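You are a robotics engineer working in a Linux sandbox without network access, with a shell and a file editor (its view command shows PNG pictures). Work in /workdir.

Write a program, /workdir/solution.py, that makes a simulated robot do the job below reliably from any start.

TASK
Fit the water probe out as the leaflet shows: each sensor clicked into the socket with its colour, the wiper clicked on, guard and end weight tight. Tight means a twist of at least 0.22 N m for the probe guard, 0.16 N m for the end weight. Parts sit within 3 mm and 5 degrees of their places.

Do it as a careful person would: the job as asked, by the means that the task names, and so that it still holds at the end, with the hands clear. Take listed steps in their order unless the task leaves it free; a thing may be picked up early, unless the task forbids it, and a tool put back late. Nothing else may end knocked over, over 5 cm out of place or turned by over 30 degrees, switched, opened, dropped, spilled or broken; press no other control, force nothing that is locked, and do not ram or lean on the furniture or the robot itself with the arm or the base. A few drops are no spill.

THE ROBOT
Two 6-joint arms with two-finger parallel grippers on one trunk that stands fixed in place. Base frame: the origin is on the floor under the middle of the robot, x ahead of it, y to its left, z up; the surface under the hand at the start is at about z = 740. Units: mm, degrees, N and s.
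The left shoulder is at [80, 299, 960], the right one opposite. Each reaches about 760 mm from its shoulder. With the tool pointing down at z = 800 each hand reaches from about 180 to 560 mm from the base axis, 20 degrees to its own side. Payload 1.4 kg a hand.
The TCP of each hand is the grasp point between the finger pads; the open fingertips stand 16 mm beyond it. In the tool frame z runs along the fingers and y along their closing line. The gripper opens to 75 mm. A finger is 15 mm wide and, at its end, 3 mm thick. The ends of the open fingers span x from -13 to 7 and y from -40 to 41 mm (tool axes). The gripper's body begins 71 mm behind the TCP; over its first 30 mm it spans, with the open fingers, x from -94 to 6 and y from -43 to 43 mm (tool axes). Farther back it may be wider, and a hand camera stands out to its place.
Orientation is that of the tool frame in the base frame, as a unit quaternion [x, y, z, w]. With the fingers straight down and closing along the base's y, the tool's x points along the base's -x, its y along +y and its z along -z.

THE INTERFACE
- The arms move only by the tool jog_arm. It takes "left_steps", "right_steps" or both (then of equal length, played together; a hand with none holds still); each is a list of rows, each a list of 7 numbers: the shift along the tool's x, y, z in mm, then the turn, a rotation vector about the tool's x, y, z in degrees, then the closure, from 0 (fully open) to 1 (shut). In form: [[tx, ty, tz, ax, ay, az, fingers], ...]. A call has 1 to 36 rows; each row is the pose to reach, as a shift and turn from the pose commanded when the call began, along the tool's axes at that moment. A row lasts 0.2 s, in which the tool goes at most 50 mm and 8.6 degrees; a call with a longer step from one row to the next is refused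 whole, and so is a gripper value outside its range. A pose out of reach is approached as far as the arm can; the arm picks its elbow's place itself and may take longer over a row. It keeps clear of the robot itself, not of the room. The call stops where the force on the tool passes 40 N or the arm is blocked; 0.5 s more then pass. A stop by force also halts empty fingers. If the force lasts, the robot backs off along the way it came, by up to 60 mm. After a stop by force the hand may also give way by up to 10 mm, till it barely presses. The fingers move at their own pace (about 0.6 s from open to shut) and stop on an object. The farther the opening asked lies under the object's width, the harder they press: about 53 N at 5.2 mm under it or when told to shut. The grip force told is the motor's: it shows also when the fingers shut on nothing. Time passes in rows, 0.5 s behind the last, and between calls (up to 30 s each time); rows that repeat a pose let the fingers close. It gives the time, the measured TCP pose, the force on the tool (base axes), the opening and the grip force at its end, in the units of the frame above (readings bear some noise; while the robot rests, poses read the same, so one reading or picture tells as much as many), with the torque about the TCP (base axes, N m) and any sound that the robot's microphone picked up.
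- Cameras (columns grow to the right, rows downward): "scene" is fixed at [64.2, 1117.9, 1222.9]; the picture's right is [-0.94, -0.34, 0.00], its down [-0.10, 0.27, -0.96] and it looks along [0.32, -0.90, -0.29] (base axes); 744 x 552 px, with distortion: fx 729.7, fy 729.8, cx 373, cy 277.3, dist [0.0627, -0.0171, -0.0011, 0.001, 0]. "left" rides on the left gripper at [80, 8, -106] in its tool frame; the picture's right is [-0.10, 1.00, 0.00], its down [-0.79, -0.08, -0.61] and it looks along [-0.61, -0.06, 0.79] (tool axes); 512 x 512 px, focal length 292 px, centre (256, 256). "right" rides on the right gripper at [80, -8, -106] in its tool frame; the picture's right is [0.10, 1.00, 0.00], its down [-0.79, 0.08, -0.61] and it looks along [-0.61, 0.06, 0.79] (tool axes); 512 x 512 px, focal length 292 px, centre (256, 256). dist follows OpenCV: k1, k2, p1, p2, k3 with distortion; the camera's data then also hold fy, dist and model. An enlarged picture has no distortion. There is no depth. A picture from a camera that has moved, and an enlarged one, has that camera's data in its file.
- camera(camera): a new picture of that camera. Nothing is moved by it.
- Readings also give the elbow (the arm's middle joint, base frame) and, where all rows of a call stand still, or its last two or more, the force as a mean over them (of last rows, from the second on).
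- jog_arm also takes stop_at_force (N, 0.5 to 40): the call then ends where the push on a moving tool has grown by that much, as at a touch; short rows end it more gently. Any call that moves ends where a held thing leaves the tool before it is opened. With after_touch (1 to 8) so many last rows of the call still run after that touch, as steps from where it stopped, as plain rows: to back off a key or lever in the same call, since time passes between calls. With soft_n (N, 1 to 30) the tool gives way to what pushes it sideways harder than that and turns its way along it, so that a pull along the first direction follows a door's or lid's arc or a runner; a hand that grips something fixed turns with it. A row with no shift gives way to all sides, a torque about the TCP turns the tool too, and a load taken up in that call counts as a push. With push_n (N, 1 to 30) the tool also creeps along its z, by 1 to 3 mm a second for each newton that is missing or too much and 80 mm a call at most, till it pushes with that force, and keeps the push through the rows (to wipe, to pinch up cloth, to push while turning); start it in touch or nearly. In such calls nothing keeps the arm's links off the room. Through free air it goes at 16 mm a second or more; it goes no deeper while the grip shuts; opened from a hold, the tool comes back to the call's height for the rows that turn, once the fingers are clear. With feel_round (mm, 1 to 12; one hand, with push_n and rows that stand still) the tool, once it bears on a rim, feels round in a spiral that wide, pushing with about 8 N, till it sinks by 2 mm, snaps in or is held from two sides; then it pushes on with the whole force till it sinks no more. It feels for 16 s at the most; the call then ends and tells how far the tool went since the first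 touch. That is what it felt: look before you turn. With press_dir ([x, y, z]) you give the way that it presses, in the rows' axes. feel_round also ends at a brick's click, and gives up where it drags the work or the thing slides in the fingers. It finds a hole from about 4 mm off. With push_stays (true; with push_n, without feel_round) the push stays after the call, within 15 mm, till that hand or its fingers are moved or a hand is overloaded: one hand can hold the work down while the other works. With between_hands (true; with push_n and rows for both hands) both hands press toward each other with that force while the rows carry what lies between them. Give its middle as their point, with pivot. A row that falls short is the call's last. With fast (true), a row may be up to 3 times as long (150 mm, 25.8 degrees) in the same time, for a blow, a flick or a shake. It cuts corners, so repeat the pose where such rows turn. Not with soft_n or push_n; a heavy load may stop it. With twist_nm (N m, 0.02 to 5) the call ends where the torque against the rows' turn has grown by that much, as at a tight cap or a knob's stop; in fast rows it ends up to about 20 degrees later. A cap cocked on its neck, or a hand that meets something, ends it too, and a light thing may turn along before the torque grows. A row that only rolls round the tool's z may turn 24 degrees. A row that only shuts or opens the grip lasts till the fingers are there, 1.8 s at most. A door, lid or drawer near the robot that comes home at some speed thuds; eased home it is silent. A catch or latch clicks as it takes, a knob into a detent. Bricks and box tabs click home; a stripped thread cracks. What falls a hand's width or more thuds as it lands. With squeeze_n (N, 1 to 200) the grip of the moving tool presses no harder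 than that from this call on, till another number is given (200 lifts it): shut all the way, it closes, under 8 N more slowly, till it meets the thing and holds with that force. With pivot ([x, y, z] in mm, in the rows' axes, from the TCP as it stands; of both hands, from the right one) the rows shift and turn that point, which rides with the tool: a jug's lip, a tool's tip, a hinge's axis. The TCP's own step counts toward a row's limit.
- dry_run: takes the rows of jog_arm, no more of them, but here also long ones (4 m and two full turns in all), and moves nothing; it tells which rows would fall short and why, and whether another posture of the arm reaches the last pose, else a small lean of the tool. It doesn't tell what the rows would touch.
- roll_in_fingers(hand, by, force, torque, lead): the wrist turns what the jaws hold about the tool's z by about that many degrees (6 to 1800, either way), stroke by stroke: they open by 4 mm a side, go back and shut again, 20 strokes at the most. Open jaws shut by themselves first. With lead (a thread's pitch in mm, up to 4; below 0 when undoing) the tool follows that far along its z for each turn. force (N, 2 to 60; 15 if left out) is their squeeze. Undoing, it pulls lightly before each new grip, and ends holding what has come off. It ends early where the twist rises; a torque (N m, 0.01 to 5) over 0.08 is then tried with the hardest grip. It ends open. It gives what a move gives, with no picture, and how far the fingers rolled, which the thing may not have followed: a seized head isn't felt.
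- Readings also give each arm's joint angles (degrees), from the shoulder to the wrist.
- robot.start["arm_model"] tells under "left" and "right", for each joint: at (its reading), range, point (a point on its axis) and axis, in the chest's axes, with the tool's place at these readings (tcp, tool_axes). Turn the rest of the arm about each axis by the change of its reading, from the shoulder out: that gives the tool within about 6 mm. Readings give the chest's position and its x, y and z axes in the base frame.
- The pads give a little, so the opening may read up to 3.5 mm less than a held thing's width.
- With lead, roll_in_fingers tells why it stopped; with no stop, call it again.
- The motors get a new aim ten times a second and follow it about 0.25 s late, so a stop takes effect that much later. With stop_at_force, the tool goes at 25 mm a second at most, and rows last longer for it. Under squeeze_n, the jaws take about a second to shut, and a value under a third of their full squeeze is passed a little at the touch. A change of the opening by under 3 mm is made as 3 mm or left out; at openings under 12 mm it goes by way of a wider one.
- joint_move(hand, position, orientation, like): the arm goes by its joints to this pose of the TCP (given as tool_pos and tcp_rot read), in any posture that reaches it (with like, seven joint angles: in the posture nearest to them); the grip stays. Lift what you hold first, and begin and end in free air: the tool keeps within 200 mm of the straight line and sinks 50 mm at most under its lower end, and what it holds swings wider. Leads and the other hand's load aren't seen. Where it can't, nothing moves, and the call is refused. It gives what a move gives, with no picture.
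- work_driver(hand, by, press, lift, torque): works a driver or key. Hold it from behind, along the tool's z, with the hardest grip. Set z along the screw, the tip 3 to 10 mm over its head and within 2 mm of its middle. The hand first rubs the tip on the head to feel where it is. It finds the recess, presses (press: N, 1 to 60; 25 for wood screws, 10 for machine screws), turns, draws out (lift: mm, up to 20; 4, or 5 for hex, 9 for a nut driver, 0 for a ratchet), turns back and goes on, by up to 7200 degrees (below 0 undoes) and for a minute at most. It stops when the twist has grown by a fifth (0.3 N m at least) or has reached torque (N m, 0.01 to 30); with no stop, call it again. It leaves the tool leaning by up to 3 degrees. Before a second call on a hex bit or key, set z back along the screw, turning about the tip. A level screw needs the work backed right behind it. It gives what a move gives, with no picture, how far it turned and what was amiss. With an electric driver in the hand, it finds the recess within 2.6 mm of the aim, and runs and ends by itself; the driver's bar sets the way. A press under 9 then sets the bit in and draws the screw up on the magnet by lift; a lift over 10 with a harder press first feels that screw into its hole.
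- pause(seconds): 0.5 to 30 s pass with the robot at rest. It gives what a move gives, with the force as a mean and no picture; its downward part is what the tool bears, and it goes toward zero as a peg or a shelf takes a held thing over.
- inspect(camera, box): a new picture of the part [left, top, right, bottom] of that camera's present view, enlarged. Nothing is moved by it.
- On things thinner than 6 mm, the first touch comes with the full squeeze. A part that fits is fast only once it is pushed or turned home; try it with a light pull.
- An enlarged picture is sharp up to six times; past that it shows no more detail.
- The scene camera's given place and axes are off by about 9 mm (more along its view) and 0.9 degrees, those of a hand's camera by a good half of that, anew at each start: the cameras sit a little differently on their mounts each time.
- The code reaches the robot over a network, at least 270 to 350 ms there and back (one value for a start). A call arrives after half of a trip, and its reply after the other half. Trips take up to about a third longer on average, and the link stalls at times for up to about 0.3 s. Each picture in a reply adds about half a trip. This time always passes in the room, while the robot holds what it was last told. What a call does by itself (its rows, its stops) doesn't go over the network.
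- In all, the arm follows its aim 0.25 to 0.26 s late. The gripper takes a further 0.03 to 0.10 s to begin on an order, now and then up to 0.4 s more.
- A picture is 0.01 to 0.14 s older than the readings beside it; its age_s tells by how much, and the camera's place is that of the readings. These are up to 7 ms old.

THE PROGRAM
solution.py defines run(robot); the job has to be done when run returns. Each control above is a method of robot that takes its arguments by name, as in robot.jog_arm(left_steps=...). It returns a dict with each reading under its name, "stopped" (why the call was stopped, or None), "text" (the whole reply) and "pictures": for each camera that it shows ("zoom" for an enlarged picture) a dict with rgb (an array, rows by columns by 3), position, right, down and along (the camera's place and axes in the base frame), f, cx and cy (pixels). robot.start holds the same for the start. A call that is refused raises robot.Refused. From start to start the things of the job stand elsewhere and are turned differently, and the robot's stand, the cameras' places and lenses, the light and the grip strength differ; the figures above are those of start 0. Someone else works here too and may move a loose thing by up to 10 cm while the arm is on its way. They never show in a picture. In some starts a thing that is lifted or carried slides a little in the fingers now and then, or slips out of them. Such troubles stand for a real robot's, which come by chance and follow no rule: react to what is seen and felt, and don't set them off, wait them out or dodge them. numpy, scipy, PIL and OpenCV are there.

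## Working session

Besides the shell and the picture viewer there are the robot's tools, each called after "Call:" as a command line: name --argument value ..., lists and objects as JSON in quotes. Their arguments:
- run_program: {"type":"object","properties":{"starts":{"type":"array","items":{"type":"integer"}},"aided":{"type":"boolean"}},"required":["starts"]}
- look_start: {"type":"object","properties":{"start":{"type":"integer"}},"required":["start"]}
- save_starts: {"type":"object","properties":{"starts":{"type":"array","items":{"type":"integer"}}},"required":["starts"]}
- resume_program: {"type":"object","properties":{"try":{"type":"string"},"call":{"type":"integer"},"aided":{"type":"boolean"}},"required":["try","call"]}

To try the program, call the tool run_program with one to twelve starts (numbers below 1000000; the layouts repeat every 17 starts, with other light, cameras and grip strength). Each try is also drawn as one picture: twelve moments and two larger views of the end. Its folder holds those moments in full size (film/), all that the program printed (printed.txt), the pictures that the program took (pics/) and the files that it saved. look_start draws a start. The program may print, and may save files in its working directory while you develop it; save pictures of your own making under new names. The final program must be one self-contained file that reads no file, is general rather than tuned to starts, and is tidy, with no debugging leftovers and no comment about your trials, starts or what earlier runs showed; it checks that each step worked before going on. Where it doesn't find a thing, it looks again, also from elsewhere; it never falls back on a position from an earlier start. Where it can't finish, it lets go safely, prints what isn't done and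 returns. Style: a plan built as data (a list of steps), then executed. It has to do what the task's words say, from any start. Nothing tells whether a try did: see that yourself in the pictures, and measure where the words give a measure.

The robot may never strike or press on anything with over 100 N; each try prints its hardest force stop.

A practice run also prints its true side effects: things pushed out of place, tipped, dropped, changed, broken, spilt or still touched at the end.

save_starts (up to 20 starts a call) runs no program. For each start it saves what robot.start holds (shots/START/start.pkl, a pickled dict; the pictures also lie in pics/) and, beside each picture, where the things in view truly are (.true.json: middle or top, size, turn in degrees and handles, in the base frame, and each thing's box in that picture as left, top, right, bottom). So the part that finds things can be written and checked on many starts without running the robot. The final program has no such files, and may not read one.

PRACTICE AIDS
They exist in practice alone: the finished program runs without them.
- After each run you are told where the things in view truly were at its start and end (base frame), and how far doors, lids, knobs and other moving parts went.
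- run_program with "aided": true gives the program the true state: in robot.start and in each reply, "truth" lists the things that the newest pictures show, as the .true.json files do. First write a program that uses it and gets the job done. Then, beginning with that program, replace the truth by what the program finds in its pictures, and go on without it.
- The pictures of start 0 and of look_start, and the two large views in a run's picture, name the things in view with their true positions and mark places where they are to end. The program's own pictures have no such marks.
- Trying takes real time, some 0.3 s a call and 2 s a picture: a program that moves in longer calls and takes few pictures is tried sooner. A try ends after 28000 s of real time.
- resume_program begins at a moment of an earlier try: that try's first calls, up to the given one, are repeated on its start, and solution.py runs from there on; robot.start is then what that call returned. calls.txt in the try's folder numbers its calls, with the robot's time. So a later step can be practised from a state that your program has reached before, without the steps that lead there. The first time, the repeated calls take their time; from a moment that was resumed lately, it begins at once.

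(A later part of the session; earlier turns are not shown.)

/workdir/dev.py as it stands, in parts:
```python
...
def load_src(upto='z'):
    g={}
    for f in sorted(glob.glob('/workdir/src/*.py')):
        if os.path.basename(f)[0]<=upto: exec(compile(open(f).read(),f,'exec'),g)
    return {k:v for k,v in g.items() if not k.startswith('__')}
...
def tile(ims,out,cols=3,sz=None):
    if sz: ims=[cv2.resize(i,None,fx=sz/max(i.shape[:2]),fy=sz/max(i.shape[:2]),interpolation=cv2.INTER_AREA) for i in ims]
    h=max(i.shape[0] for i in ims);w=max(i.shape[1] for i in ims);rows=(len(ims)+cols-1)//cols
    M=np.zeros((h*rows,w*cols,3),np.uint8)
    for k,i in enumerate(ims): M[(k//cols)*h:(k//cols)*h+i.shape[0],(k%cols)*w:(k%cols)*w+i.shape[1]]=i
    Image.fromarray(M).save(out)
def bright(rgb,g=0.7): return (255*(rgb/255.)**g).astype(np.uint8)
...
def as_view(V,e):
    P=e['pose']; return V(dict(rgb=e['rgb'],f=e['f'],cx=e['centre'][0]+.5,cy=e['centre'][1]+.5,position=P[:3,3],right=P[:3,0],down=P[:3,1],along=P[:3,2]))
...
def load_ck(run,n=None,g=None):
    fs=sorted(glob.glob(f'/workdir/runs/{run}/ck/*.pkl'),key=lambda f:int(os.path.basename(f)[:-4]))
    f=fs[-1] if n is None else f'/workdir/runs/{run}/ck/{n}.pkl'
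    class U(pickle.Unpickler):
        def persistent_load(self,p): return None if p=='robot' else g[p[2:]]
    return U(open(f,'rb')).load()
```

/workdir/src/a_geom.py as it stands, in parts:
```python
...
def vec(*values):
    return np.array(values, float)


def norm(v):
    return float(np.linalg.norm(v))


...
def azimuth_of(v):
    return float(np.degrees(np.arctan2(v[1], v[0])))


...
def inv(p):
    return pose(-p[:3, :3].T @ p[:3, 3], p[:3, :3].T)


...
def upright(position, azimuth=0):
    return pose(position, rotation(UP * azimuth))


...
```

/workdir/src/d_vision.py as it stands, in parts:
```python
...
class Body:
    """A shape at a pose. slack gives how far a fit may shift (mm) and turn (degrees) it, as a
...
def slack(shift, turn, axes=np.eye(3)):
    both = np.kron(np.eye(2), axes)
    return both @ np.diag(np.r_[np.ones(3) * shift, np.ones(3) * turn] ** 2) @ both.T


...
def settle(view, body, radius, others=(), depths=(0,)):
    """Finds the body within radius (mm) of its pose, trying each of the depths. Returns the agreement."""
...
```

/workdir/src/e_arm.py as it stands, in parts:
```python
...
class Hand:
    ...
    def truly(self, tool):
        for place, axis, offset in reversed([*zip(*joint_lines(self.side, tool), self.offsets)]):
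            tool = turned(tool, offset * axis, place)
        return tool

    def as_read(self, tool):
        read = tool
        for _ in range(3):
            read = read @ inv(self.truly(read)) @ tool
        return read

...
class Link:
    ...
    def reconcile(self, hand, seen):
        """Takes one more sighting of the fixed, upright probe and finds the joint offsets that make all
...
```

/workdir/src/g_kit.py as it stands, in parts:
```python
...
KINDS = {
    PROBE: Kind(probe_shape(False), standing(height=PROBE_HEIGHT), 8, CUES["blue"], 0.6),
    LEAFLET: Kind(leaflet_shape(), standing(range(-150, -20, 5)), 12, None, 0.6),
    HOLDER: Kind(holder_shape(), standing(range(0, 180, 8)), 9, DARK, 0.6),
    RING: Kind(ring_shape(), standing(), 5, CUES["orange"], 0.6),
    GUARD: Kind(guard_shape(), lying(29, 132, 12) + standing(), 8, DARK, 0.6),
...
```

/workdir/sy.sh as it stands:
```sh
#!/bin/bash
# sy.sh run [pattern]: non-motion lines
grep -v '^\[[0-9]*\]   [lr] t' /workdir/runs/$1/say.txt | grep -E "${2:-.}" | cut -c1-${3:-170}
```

Call:
run_program --starts '[0,3,14,22,27,32]' --aided true

```text
start 0: the program ran to its end; ended at 78 s after 63 calls; force stops 0; side effects: none; picture: runs/011_start0/film.png
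truly, at the start (base frame, mm): bumper ring middle [564.0, 150.0, 745.0], turned 98.0 degrees; green oxygen sensor middle [425.0, 318.0, 783.0], turned -117.0 degrees; blue acidity sensor middle [409.0, 286.0, 783.0], turned -117.0 degrees; yellow turbidity sensor middle [392.0, 254.0, 783.0], turned -117.0 degrees; red conductivity sensor middle [376.0, 222.0, 783.0], turned -117.0 degrees; wiper shaft middle [360.0, 190.0, 795.0], turned -117.0 degrees; wiper brush middle [338.0, 148.0, 780.0], turned -117.0 degrees; probe guard middle [497.0, -343.0, 769.0], turned -101.0 degrees; end weight middle [432.0, -19.0, 750.0], turned 49.0 degrees; sensor holder middle [382.0, 234.0, 765.0], turned -117.0 degrees; funnel lid middle [535.0, 505.0, 753.0], turned -90.0 degrees; silicone bung middle [470.0, 565.0, 753.0], turned -90.0 degrees
truly, at the end (base frame, mm): bumper ring middle [564.0, 150.0, 745.0], turned 98.0 degrees; green oxygen sensor middle [425.0, 318.0, 783.0], turned -117.0 degrees; blue acidity sensor middle [409.0, 286.0, 783.0], turned -117.0 degrees; yellow turbidity sensor middle [392.0, 254.0, 783.0], turned -117.0 degrees; red conductivity sensor middle [376.0, 222.0, 783.0], turned -117.0 degrees; wiper shaft middle [360.0, 190.0, 795.0], turned -117.0 degrees; wiper brush middle [338.0, 148.0, 780.0], turned -117.0 degrees; probe guard middle [497.0, -343.0, 769.0], turned -101.0 degrees; end weight middle [432.0, -19.0, 750.0], turned 49.0 degrees; sensor holder middle [382.0, 234.0, 765.0], turned -117.0 degrees; silicone bung middle [470.0, 565.0, 753.0], turned -90.0 degrees

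start 3: the program ran to its end; ended at 81 s after 63 calls; force stops 0; side effects: none; picture: runs/011_start3/film.png
truly, at the start (base frame, mm): bumper ring middle [357.0, -27.0, 745.0], turned -64.0 degrees; green oxygen sensor middle [531.0, 250.0, 783.0], turned -112.0 degrees; blue acidity sensor middle [517.0, 217.0, 783.0], turned -112.0 degrees; yellow turbidity sensor middle [504.0, 184.0, 783.0], turned -112.0 degrees; red conductivity sensor middle [490.0, 150.0, 783.0], turned -112.0 degrees; wiper shaft middle [477.0, 117.0, 795.0], turned -112.0 degrees; wiper brush middle [460.0, 74.0, 780.0], turned -112.0 degrees; probe guard middle [627.0, -101.0, 769.0], turned 145.0 degrees; end weight middle [450.0, -197.0, 750.0], turned -59.0 degrees; silicone bung middle [470.0, 515.0, 753.0], turned -90.0 degrees; filter funnel middle [540.0, 575.0, 779.0], turned -90.0 degrees; funnel lid middle [535.0, 455.0, 753.0], turned -90.0 degrees; suction flask middle [505.0, 697.0, 795.0], turned -90.0 degrees; sensor holder middle [496.0, 163.0, 765.0], turned -112.0 degrees
truly, at the end (base frame, mm): bumper ring middle [357.0, -27.0, 745.0], turned -64.0 degrees; green oxygen sensor middle [531.0, 250.0, 783.0], turned -112.0 degrees; blue acidity sensor middle [517.0, 217.0, 783.0], turned -112.0 degrees; yellow turbidity sensor middle [504.0, 184.0, 783.0], turned -112.0 degrees; red conductivity sensor middle [490.0, 150.0, 783.0], turned -112.0 degrees; wiper shaft middle [477.0, 117.0, 795.0], turned -112.0 degrees; wiper brush middle [460.0, 74.0, 780.0], turned -112.0 degrees; probe guard middle [627.0, -101.0, 769.0], turned 145.0 degrees; end weight middle [450.0, -197.0, 750.0], turned -59.0 degrees; silicone bung middle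 [470.0, 515.0, 753.0], turned -90.0 degrees

start 14: the program ran to its end; ended at 21 s after 15 calls; force stops 0; side effects: none; picture: runs/011_start14/film.png
truly, at the start (base frame, mm): bumper ring middle [624.0, 99.0, 745.0], turned -109.0 degrees; green oxygen sensor middle [327.0, 582.0, 783.0], turned -45.0 degrees; blue acidity sensor middle [353.0, 556.0, 783.0], turned -45.0 degrees; yellow turbidity sensor middle [378.0, 531.0, 783.0], turned -45.0 degrees; red conductivity sensor middle [404.0, 505.0, 783.0], turned -45.0 degrees; wiper shaft middle [429.0, 480.0, 795.0], turned -45.0 degrees; wiper brush middle [462.0, 447.0, 780.0], turned -45.0 degrees; probe guard middle [568.0, 272.0, 769.0], turned 107.0 degrees; end weight middle [318.0, 211.0, 750.0], turned 52.0 degrees; funnel lid middle [92.0, 735.0, 753.0], turned -45.0 degrees; silicone bung middle [4.0, 732.0, 753.0], turned -45.0 degrees; sensor holder middle [394.0, 515.0, 765.0], turned -45.0 degrees; filter funnel middle [11.0, 824.0, 779.0], turned -45.0 degrees
truly, at the end (base frame, mm): bumper ring middle [624.0, 99.0, 745.0], turned -109.0 degrees; green oxygen sensor middle [327.0, 582.0, 783.0], turned -45.0 degrees; blue acidity sensor middle [353.0, 556.0, 783.0], turned -45.0 degrees; yellow turbidity sensor middle [378.0, 531.0, 783.0], turned -45.0 degrees; red conductivity sensor middle [404.0, 505.0, 783.0], turned -45.0 degrees; wiper shaft middle [429.0, 480.0, 795.0], turned -45.0 degrees; wiper brush middle [462.0, 447.0, 780.0], turned -45.0 degrees; probe guard middle [568.0, 272.0, 769.0], turned 107.0 degrees; end weight middle [318.0, 211.0, 750.0], turned 52.0 degrees; sensor holder middle [394.0, 515.0, 765.0], turned -45.0 degrees

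start 22: the program ran to its end; ended at 79 s after 63 calls; force stops 0; side effects: none; picture: runs/011_start22/film.png
truly, at the start (base frame, mm): bumper ring middle [458.0, -236.0, 745.0], turned -123.0 degrees; green oxygen sensor middle [442.0, 296.0, 783.0], turned -103.0 degrees; blue acidity sensor middle [433.0, 261.0, 783.0], turned -103.0 degrees; yellow turbidity sensor middle [425.0, 226.0, 783.0], turned -103.0 degrees; red conductivity sensor middle [417.0, 191.0, 783.0], turned -103.0 degrees; wiper shaft middle [408.0, 156.0, 795.0], turned -103.0 degrees; wiper brush middle [398.0, 110.0, 780.0], turned -103.0 degrees; probe guard middle [618.0, 14.0, 769.0], turned 42.0 degrees; end weight middle [491.0, -87.0, 750.0], turned -93.0 degrees; sensor holder middle [420.0, 204.0, 765.0], turned -103.0 degrees; funnel lid middle [535.0, 605.0, 753.0], turned -90.0 degrees
truly, at the end (base frame, mm): bumper ring middle [458.0, -236.0, 745.0], turned -123.0 degrees; green oxygen sensor middle [442.0, 296.0, 783.0], turned -103.0 degrees; blue acidity sensor middle [433.0, 261.0, 783.0], turned -103.0 degrees; yellow turbidity sensor middle [425.0, 226.0, 783.0], turned -103.0 degrees; red conductivity sensor middle [417.0, 191.0, 783.0], turned -103.0 degrees; wiper shaft middle [408.0, 156.0, 795.0], turned -103.0 degrees; wiper brush middle [398.0, 110.0, 780.0], turned -103.0 degrees; probe guard middle [618.0, 14.0, 769.0], turned 42.0 degrees; end weight middle [491.0, -87.0, 750.0], turned -93.0 degrees; sensor holder middle [420.0, 204.0, 765.0], turned -103.0 degrees

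start 27: the program ran to its end; ended at 66 s after 52 calls; force stops 0; side effects: none; picture: runs/011_start27/film.png
truly, at the start (base frame, mm): bumper ring middle [528.0, 7.0, 745.0], turned 142.0 degrees; green oxygen sensor middle [302.0, 602.0, 783.0], turned -67.0 degrees; blue acidity sensor middle [316.0, 569.0, 783.0], turned -67.0 degrees; yellow turbidity sensor middle [330.0, 536.0, 783.0], turned -67.0 degrees; red conductivity sensor middle [344.0, 502.0, 783.0], turned -67.0 degrees; wiper shaft middle [357.0, 469.0, 795.0], turned -67.0 degrees; wiper brush middle [376.0, 426.0, 780.0], turned -67.0 degrees; probe guard middle [556.0, 227.0, 769.0], turned -156.0 degrees; end weight middle [512.0, 433.0, 750.0], turned -138.0 degrees; sensor holder middle [338.0, 515.0, 765.0], turned -67.0 degrees; probe leaflet middle [700.0, 493.0, 873.0], turned -46.0 degrees
truly, at the end (base frame, mm): bumper ring middle [528.0, 7.0, 745.0], turned 142.0 degrees; green oxygen sensor middle [302.0, 602.0, 783.0], turned -67.0 degrees; blue acidity sensor middle [316.0, 569.0, 783.0], turned -67.0 degrees; yellow turbidity sensor middle [330.0, 536.0, 783.0], turned -67.0 degrees; red conductivity sensor middle [344.0, 502.0, 783.0], turned -67.0 degrees; wiper shaft middle [357.0, 469.0, 795.0], turned -67.0 degrees; wiper brush middle [376.0, 426.0, 780.0], turned -67.0 degrees; probe guard middle [556.0, 227.0, 769.0], turned -156.0 degrees; end weight middle [512.0, 433.0, 750.0], turned -138.0 degrees; sensor holder middle [338.0, 515.0, 765.0], turned -67.0 degrees

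start 32: the program ran to its end; ended at 78 s after 63 calls; force stops 0; side effects: none; picture: runs/011_start32/film.png
truly, at the start (base frame, mm): bumper ring middle [580.0, -181.0, 745.0], turned -71.0 degrees; green oxygen sensor middle [436.0, 372.0, 783.0], turned -59.0 degrees; blue acidity sensor middle [455.0, 341.0, 783.0], turned -59.0 degrees; yellow turbidity sensor middle [474.0, 310.0, 783.0], turned -59.0 degrees; red conductivity sensor middle [493.0, 279.0, 783.0], turned -59.0 degrees; wiper shaft middle [511.0, 249.0, 795.0], turned -59.0 degrees; wiper brush middle [536.0, 209.0, 780.0], turned -59.0 degrees; probe guard middle [611.0, -53.0, 769.0], turned 21.0 degrees; end weight middle [371.0, -285.0, 750.0], turned -47.0 degrees; sensor holder middle [485.0, 291.0, 765.0], turned -59.0 degrees; funnel lid middle [585.0, 555.0, 753.0], turned -90.0 degrees
truly, at the end (base frame, mm): bumper ring middle [580.0, -181.0, 745.0], turned -71.0 degrees; green oxygen sensor middle [436.0, 372.0, 783.0], turned -59.0 degrees; blue acidity sensor middle [455.0, 341.0, 783.0], turned -59.0 degrees; yellow turbidity sensor middle [474.0, 310.0, 783.0], turned -59.0 degrees; red conductivity sensor middle [493.0, 279.0, 783.0], turned -59.0 degrees; wiper shaft middle [511.0, 249.0, 795.0], turned -59.0 degrees; wiper brush middle [536.0, 209.0, 780.0], turned -59.0 degrees; probe guard middle [611.0, -53.0, 769.0], turned 21.0 degrees; sensor holder middle [485.0, 291.0, 765.0], turned -59.0 degrees
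```

```bash
cd /workdir && ./sy.sh 011_start14 | tail -22; for s in 0 3 22 27 32; do echo $s; ./sy.sh 011_start$s 'offsets' | sed -n '4p;$p'; done; python3 - <<'E'
from dev import *
ims=[]
for s in (0,3,22,27,32):
    L=pickle.load(open(f'runs/011_start{s}/log.pkl','rb'))
    ims+=[bright(e['rgb'][::-1,::-1]) for e in L if e.get('name') in('end weight','funnel lid')][:6]
tile(ims[:28],'tmp/a.png',7,210)
E
```

```text
[12] find probe 0.93 [424.72 366.95 845.41]
[15] Traceback (most recent call last):
  File "solution.py", line 1184, in run
    B.get_bearings()
    ~~~~~~~~~~~~~~^^
  File "solution.py", line 1093, in get_bearings
    self.travel(hand, poses[easy.argmax()])
    ~~~~~~~~~~~^^^^^^^^^^^^^^^^^^^^^^^^^^^^
  File "solution.py", line 1026, in travel
    self.drive(hand, goal, **options)
    ~~~~~~~~~~^^^^^^^^^^^^^^^^^^^^^^^
  File "solution.py", line 1036, in drive
    raise Trouble(f"the {hand.name} arm is held up")
<run_path>.Trouble: the left arm is held up
0
[17] offsets [ 0.    0.29 -0.47 -0.18 -1.23  2.63] [513.15   6.79 850.  ] 89.87170795575186
[26] offsets [ 0.49  0.06 -0.38 -0.36 -1.61 -0.02] [515.43   9.9  850.  ] 90.14174904504004
3
[17] offsets [ 0.    0.52 -0.93 -1.26 -0.74 -0.2 ] [519.54 -46.   850.  ] 89.62996840521161
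[26] offsets [-1.83  1.21 -0.83  4.39 -2.78 -0.93] [506.45 -58.19 850.  ] 87.86775393268844
22
[17] offsets [ 0.    0.35 -0.64  0.02  1.59 -1.49] [517.03 112.27 850.  ] 90.47447796256381
[26] offsets [-0.04  0.64 -0.22  1.88 -3.   -4.68] [510.09  99.71 850.  ] 88.68699848562044
27
[18] offsets [-0.5   0.78  0.01  1.25  0.49  1.36] [424.98 301.89 850.  ] 134.881245507456
[20] offsets [-0.56  0.75 -0.05  1.48  0.53  1.59] [424.71 300.27 850.  ] 134.6266789134562
32
[17] offsets [-0.    0.53 -0.56  2.07 -1.1  -0.88] [555.09  53.78 850.  ] 89.6009573796128
[26] offsets [ 0.83 -0.26  0.51 -1.83 -0.24  0.28] [562.69  66.39 850.  ] 90.9958022336179
```

View /workdir/tmp/a.png

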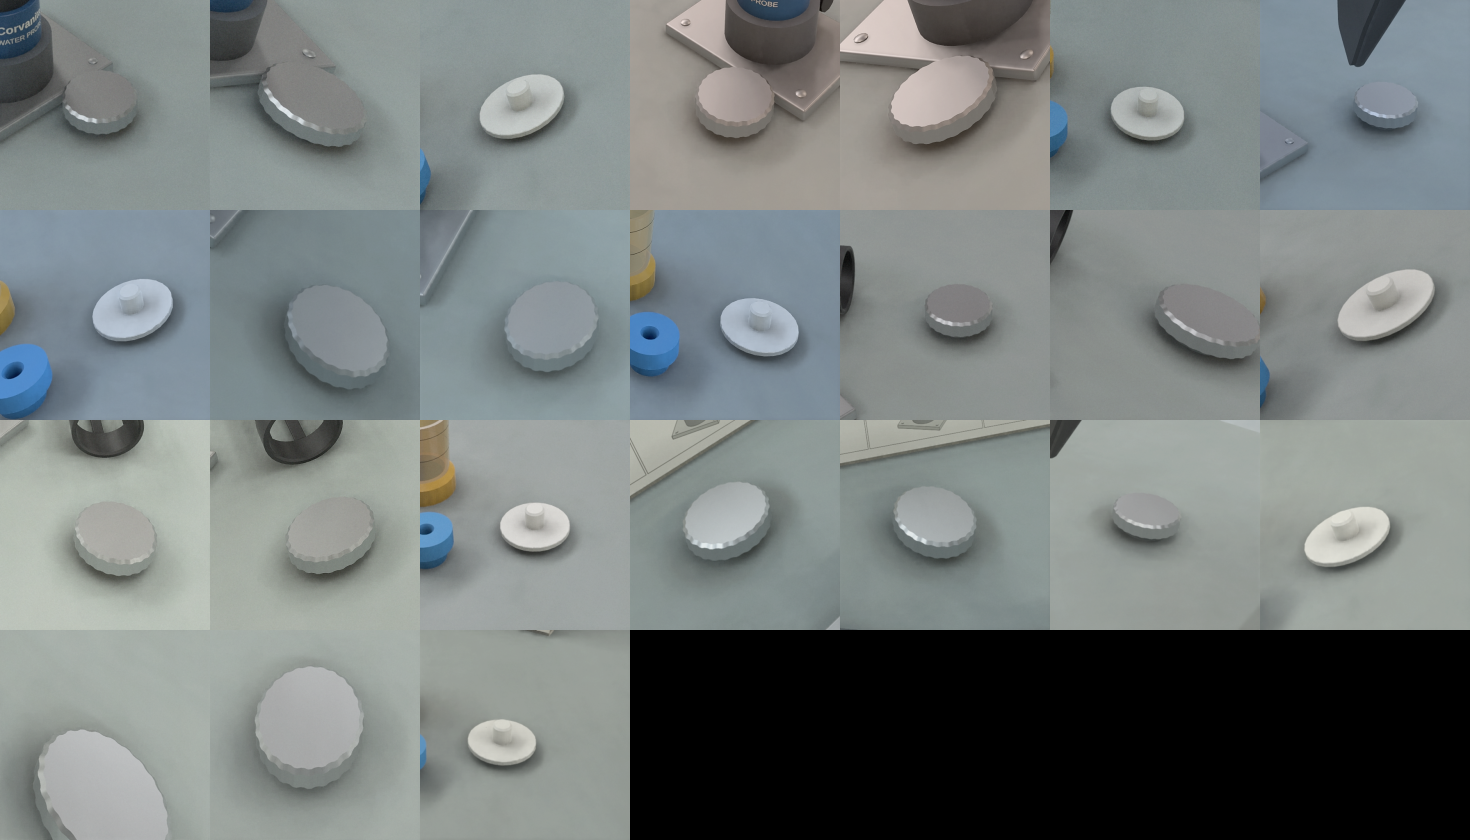

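```bash
cd /workdir && grep -A0 '^\[1[345]\]   ' runs/011_start14/say.txt | cut -c1-420; cat > t_kin2.py <<'E'
from dev import *
G=load_src('h'); globals().update(G)
for s in (0,3,22,27,32):
    run=f'011_start{s}'; B=load_ck(run,g=G); L=pickle.load(open(f'runs/{run}/log.pkl','rb')); T=L[-1]['T']
    for h in B.hands:
        obs=[]
        for e in L:
            if e.get('name') in('end weight','sensor holder') and (e['k'] in(0,1,4))==(h.name=='left'):
                v=as_view(View,e); t=T[e['name']]; b=Body(KINDS[e['name']].shape,upright([*t['centre'][:2],740],t['yaw']),slack(15,2))
                sc=settle(v,b,30,depths=(-15,0,15))
                if sc>0.65: obs.append((e['name'][-6:],h.as_read(e['tool']),inv(e['tool'])@b.pose,vec(*t['centre'][:2],740),sc))
        print(s,h.name,'joint',h.offsets,[(n,((h.truly(r)@rel)[:3,3]-t).round().tolist()) for n,r,rel,t,sc in obs])
        h.obs=obs
    S=[h.sightings for h in B.hands]
    for k,h in enumerate(B.hands):
        if not S[k]: continue
        for o in B.hands: o.sightings=[]; o.offsets=np.zeros(6)
        h.sightings=S[k][:-1]; r,rel=S[k][-1]
        B.link.reading=dict(B.link.reading); B.link.reading[h.name+'_tool_pos']=r[:3,3]; B.link.reading[h.name+'_tcp_rot']=Rotation.from_matrix(r[:3,:3]).as_quat()
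        P=B.link.reconcile(h,r@rel)
        print('   alone',h.name,h.offsets,P[:2,3],round(azimuth_of(P[:3,0]),1),[(n,((h.truly(r)@rel)[:3,3]-t).round().tolist()) for n,r,rel,t,sc in h.obs], 'res',[round(norm((h.truly(r)@rel)[:3,3]-P[:3,3]),1) for r,rel in h.sightings])
E
python3 t_kin2.py | sed 's/\.0,/,/g; s/\.0\]/]/g'
```

```text
[13]   l t18.5 [238.65 325.68 953.11] n5 err [ 2.93 -2.65 13.11] [-0.14  0.01 -0.86] F[2.0, -0.6, 1.8] T[0.0, 0.08, 0.01] gap 75.0/0.1  left hand out of reach, approached as far as the arm can: row 5 (row 5: the arm would meet the robot's body; short by 13.0 mm and 1.0 degrees)
[14]   l t19.6 [238.65 325.68 953.11] n1 err [ 2.93 -2.65 13.11] [-0.14  0.01 -0.86] F[1.2, 0.1, 1.5] T[0.02, 0.0, 0.02] gap 75.0/0.1  left hand out of reach, approached as far as the arm can: row 1 (row 1: the arm would meet the robot's body; short by 14.0 mm and 1.0 degrees)
[15]   l t20.6 [238.55 325.68 953.01] n1 err [ 2.83 -2.65 13.01] [-0.14  0.01 -0.86] F[1.7, -0.8, 2.3] T[0.02, 0.03, 0.0] gap 75.0/0.1  left hand out of reach, approached as far as the arm can: row 1 (row 1: the arm would meet the robot's body; short by 14.0 mm and 1.0 degrees)
0 left joint [ 0.41  0.34 -0.53 -0.16 -1.26  2.71] [('weight', [-3, 7, 7]), ('holder', [5, 3, -1]), ('weight', [-6, 9, 3]), ('holder', [1, 3, -2]), ('holder', [-1, 4, -6])]
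0 right joint [ 0.49  0.06 -0.38 -0.36 -1.61 -0.02] [('weight', [-2, -5, 4]), ('holder', [-0, -4, 1]), ('weight', [-4, -5, 4])]
   alone left [ 0.    0.29 -0.47 -0.18 -1.23  2.63] [513.15   6.79] 89.9 [('weight', [-5, 5, 6]), ('holder', [4, 1, -1]), ('weight', [-8, 7, 3]), ('holder', [1, 1, -2]), ('holder', [-1, 2, -6])] res [2.1, 0.9, 0.5, 0.2, 1.1]
   alone right [ 0.    0.4  -0.85 -0.25 -1.75  0.13] [519.75   6.63] 89.4 [('weight', [2, -8, 5]), ('holder', [7, -7, 2]), ('weight', [1, -9, 5])] res [1.3, 1, 0.6, 0.7]
3 left joint [-1.71 -0.02 -0.14 -1.45 -0.83 -0.18] [('weight', [-17, -9, 0]), ('holder', [3, -17, -6]), ('holder', [2, -15, -6])]
3 right joint [-1.83  1.21 -0.83  4.39 -2.78 -0.93] [('weight', [-11, -18, 6]), ('holder', [6, -17, 1]), ('weight', [-14, -23, 5])]
   alone left [ 0.    0.52 -0.93 -1.26 -0.74 -0.2 ] [519.54 -46.  ] 89.6 [('weight', [0, 2, 2]), ('holder', [10, -4, -4]), ('holder', [9, -1, -4])] res [4.1, 1.9, 1, 1, 1]
   alone right [-0.    0.35  0.26  4.21 -2.63 -1.01] [494.09 -45.68] 89.9 [('weight', [-17, -7, 3]), ('holder', [-13, -4, -1]), ('weight', [-21, -10, 2])] res [1.3, 0.5, 0.3, 0.4]
22 left joint [-1.58  0.09 -0.33 -0.01  1.45 -1.37] [('weight', [-11, -5, 6]), ('holder', [1, -7, -2]), ('weight', [-13, -3, 2]), ('holder', [-0, -6, -3])]
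22 right joint [-0.04  0.64 -0.22  1.88 -3.   -4.68] [('weight', [-11, -16, 5]), ('holder', [-0, -12, -3]), ('weight', [-12, -19, 1])]
   alone left [-0.    0.35 -0.64  0.02  1.59 -1.49] [517.03 112.27] 90.5 [('weight', [1, 8, 7]), ('holder', [6, 4, -1]), ('weight', [0, 10, 2]), ('holder', [4, 5, -2])] res [1.6, 0.8, 0.3, 0.6, 0.5]
   alone right [-0.    0.26  0.37  1.71 -3.08 -4.58] [508.5   98.68] 88.6 [('weight', [-12, -18, 3]), ('holder', [-1, -13, -5]), ('weight', [-13, -20, -1])] res [1.4, 1.3, 1.2, 0.5]
27 left joint [-0.79 -0.32  0.12  0.14  1.79  5.16] [('weight', [-4, 2, 3]), ('holder', [1, 6, -2]), ('weight', [-6, 5, 3]), ('holder', [1, 7, -1])]
27 right joint [-0.56  0.75 -0.05  1.48  0.53  1.59] [('holder', [7, -0, -10])]
   alone left [ 0.   -0.05 -0.08  0.07  1.89  5.08] [425.97 305.76] 135.5 [('weight', [-5, 10, 4]), ('holder', [-1, 10, -1]), ('weight', [-7, 13, 3]), ('holder', [-2, 13, -1])] res [2.5, 0.5, 0.3, 0.6]
   alone right [0.   0.3  0.39 1.8  1.02 0.6 ] [412.76 302.79] 136.2 [('holder', [-19, 2, -13])] res [0.4, 0.3]
32 left joint [ 1.48  0.79 -0.93  2.15 -1.08 -0.82] [('weight', [2, 11, 10]), ('holder', [-1, 5, -0]), ('holder', [-4, 9, 0]), ('holder', [-8, 13, -4])]
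32 right joint [ 0.83 -0.26  0.51 -1.83 -0.24  0.28] [('weight', [4, 2, 1]), ('weight', [1, 2, -2])]
   alone left [-0.    0.53 -0.56  2.07 -1.1  -0.88] [555.09  53.78] 89.6 [('weight', [-14, 4, 9]), ('holder', [-2, -5, -1]), ('holder', [-5, -2, -1]), ('holder', [-9, 1, -5])] res [1.8, 1.7, 0.7, 0.4, 0.9]
   alone right [ 0.    0.25 -0.29 -1.61 -0.4   0.45] [570.24  60.04] 89.9 [('weight', [6, -3, 3]), ('weight', [4, -4, 1])] res [2, 1.1, 0.2, 0.8]
```

```bash
cd /workdir && ls -la . src runs | head -100 && wc -l src/*.py && cat mk.sh sy.sh
```

```text
.:
total 196
drwxr-xr-x  9 agent agent  4096 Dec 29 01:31 .
drwxr-xr-x 22 root  root   4096 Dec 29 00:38 ..
drwxr-xr-x  2 agent agent  4096 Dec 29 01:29 __pycache__
-rw-r--r--  1 agent agent  2818 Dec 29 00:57 cal_fing.py
-rw-r--r--  1 agent agent  2686 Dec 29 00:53 cal_guard.py
-rw-r--r--  1 agent agent  1940 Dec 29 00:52 cal_holder.py
-rw-r--r--  1 agent agent  1174 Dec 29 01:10 cal_plug.py
-rw-r--r--  1 agent agent  2555 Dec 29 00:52 cal_probe.py
-rw-r--r--  1 agent agent  2157 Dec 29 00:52 calib.py
-rw-r--r--  1 agent agent  2295 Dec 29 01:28 dev.py
-rw-r--r--  1 agent agent  2970 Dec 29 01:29 devhooks.py
-rw-r--r--  1 agent agent  1042 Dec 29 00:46 exp1.py
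-rw-r--r--  1 agent agent  1280 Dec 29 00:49 exp2.py
-rw-r--r--  1 agent agent  1767 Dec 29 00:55 exp3.py
-rw-r--r--  1 agent agent   782 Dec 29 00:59 exp4.py
-rw-r--r--  1 agent agent  1640 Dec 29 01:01 exp5.py
-rw-r--r--  1 agent agent   442 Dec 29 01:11 exp6.py
-rw-r--r--  1 agent agent   628 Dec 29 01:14 exp7.py
-rw-r--r--  1 agent agent   860 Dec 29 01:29 exp8.py
-rw-r--r--  1 agent agent  2359 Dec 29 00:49 exp_base.py
-rw-r--r--  1 agent agent  3741 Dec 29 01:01 expc.py
-rw-r--r--  1 agent agent   912 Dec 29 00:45 lib0.py
-rwxr-xr-x  1 agent agent   129 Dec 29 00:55 mk.sh
-rw-r--r--  1 agent agent   714 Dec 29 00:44 mont.py
drwxr-xr-x  2 agent agent  4096 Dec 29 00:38 pics
drwxr-xr-x 25 agent agent  4096 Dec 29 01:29 runs
drwxr-xr-x 19 agent agent  4096 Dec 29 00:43 shots
-rw-r--r--  1 agent agent 56845 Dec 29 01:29 solution.py
drwxr-xr-x  2 agent agent  4096 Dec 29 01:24 src
drwxr-xr-x  3 agent agent  4096 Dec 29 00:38 start0
-rwxr-xr-x  1 agent agent   148 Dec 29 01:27 sy.sh
-rw-r--r--  1 agent agent  1760 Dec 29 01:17 t_det.py
-rw-r--r--  1 agent agent   813 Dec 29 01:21 t_det2.py
-rw-r--r--  1 agent agent  1493 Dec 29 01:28 t_kin.py
-rw-r--r--  1 agent agent  1446 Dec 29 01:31 t_kin2.py
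drwxr-xr-x  2 agent agent  4096 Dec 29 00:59 tmp

runs:
total 100
drwxr-xr-x 25 agent agent 4096 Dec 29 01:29 .
drwxr-xr-x  9 agent agent 4096 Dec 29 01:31 ..
drwxr-xr-x  4 agent agent 4096 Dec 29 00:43 002_start0
drwxr-xr-x  4 agent agent 4096 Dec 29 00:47 003_start0
drwxr-xr-x  4 agent agent 4096 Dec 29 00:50 004_start7
drwxr-xr-x  5 agent agent 4096 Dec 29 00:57 005_start0
drwxr-xr-x  5 agent agent 4096 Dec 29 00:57 005_start7
drwxr-xr-x  5 agent agent 4096 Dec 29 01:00 006_start0
drwxr-xr-x  5 agent agent 4096 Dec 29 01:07 007_start0
drwxr-xr-x  6 agent agent 4096 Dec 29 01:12 008_start0
drwxr-xr-x  4 agent agent 4096 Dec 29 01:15 009_start0
drwxr-xr-x  4 agent agent 4096 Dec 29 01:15 009_start1
drwxr-xr-x  4 agent agent 4096 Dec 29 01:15 009_start10
drwxr-xr-x  4 agent agent 4096 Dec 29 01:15 009_start14
drwxr-xr-x  4 agent agent 4096 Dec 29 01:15 009_start2
drwxr-xr-x  4 agent agent 4096 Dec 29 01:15 009_start3
drwxr-xr-x  6 agent agent 4096 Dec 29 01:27 010_start0
drwxr-xr-x  6 agent agent 4096 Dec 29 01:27 010_start14
drwxr-xr-x  6 agent agent 4096 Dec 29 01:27 010_start3
drwxr-xr-x  6 agent agent 4096 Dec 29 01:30 011_start0
drwxr-xr-x  5 agent agent 4096 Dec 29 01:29 011_start14
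drwxr-xr-x  6 agent agent 4096 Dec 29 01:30 011_start22
drwxr-xr-x  6 agent agent 4096 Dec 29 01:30 011_start27
drwxr-xr-x  6 agent agent 4096 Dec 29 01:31 011_start3
drwxr-xr-x  6 agent agent 4096 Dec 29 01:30 011_start32

src:
total 76
drwxr-xr-x 2 agent agent  4096 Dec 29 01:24 .
drwxr-xr-x 9 agent agent  4096 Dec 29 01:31 ..
-rw-r--r-- 1 agent agent  2869 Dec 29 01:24 a_geom.py
-rw-r--r-- 1 agent agent  7063 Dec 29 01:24 b_shapes.py
-rw-r--r-- 1 agent agent  5226 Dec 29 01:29 c_parts.py
-rw-r--r-- 1 agent agent 13876 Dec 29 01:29 d_vision.py
-rw-r--r-- 1 agent agent  9745 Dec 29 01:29 e_arm.py
-rw-r--r-- 1 agent agent  4865 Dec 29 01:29 f_room.py
-rw-r--r-- 1 agent agent  1823 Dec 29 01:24 g_kit.py
-rw-r--r-- 1 agent agent  7548 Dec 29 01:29 h_look.py
  111 src/a_geom.py
  167 src/b_shapes.py
  113 src/c_parts.py
  263 src/d_vision.py
  203 src/e_arm.py
   87 src/f_room.py
   39 src/g_kit.py
  149 src/h_look.py
 1132 total
#!/bin/bash
# mk.sh upto exp.py
cd /workdir; cat src/[a-$1]_*.py devhooks.py $2 > solution.py; python3 -m py_compile solution.py
#!/bin/bash
# sy.sh run [pattern]: non-motion lines
grep -v '^\[[0-9]*\]   [lr] t' /workdir/runs/$1/say.txt | grep -E "${2:-.}" | cut -c1-${3:-170}
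```

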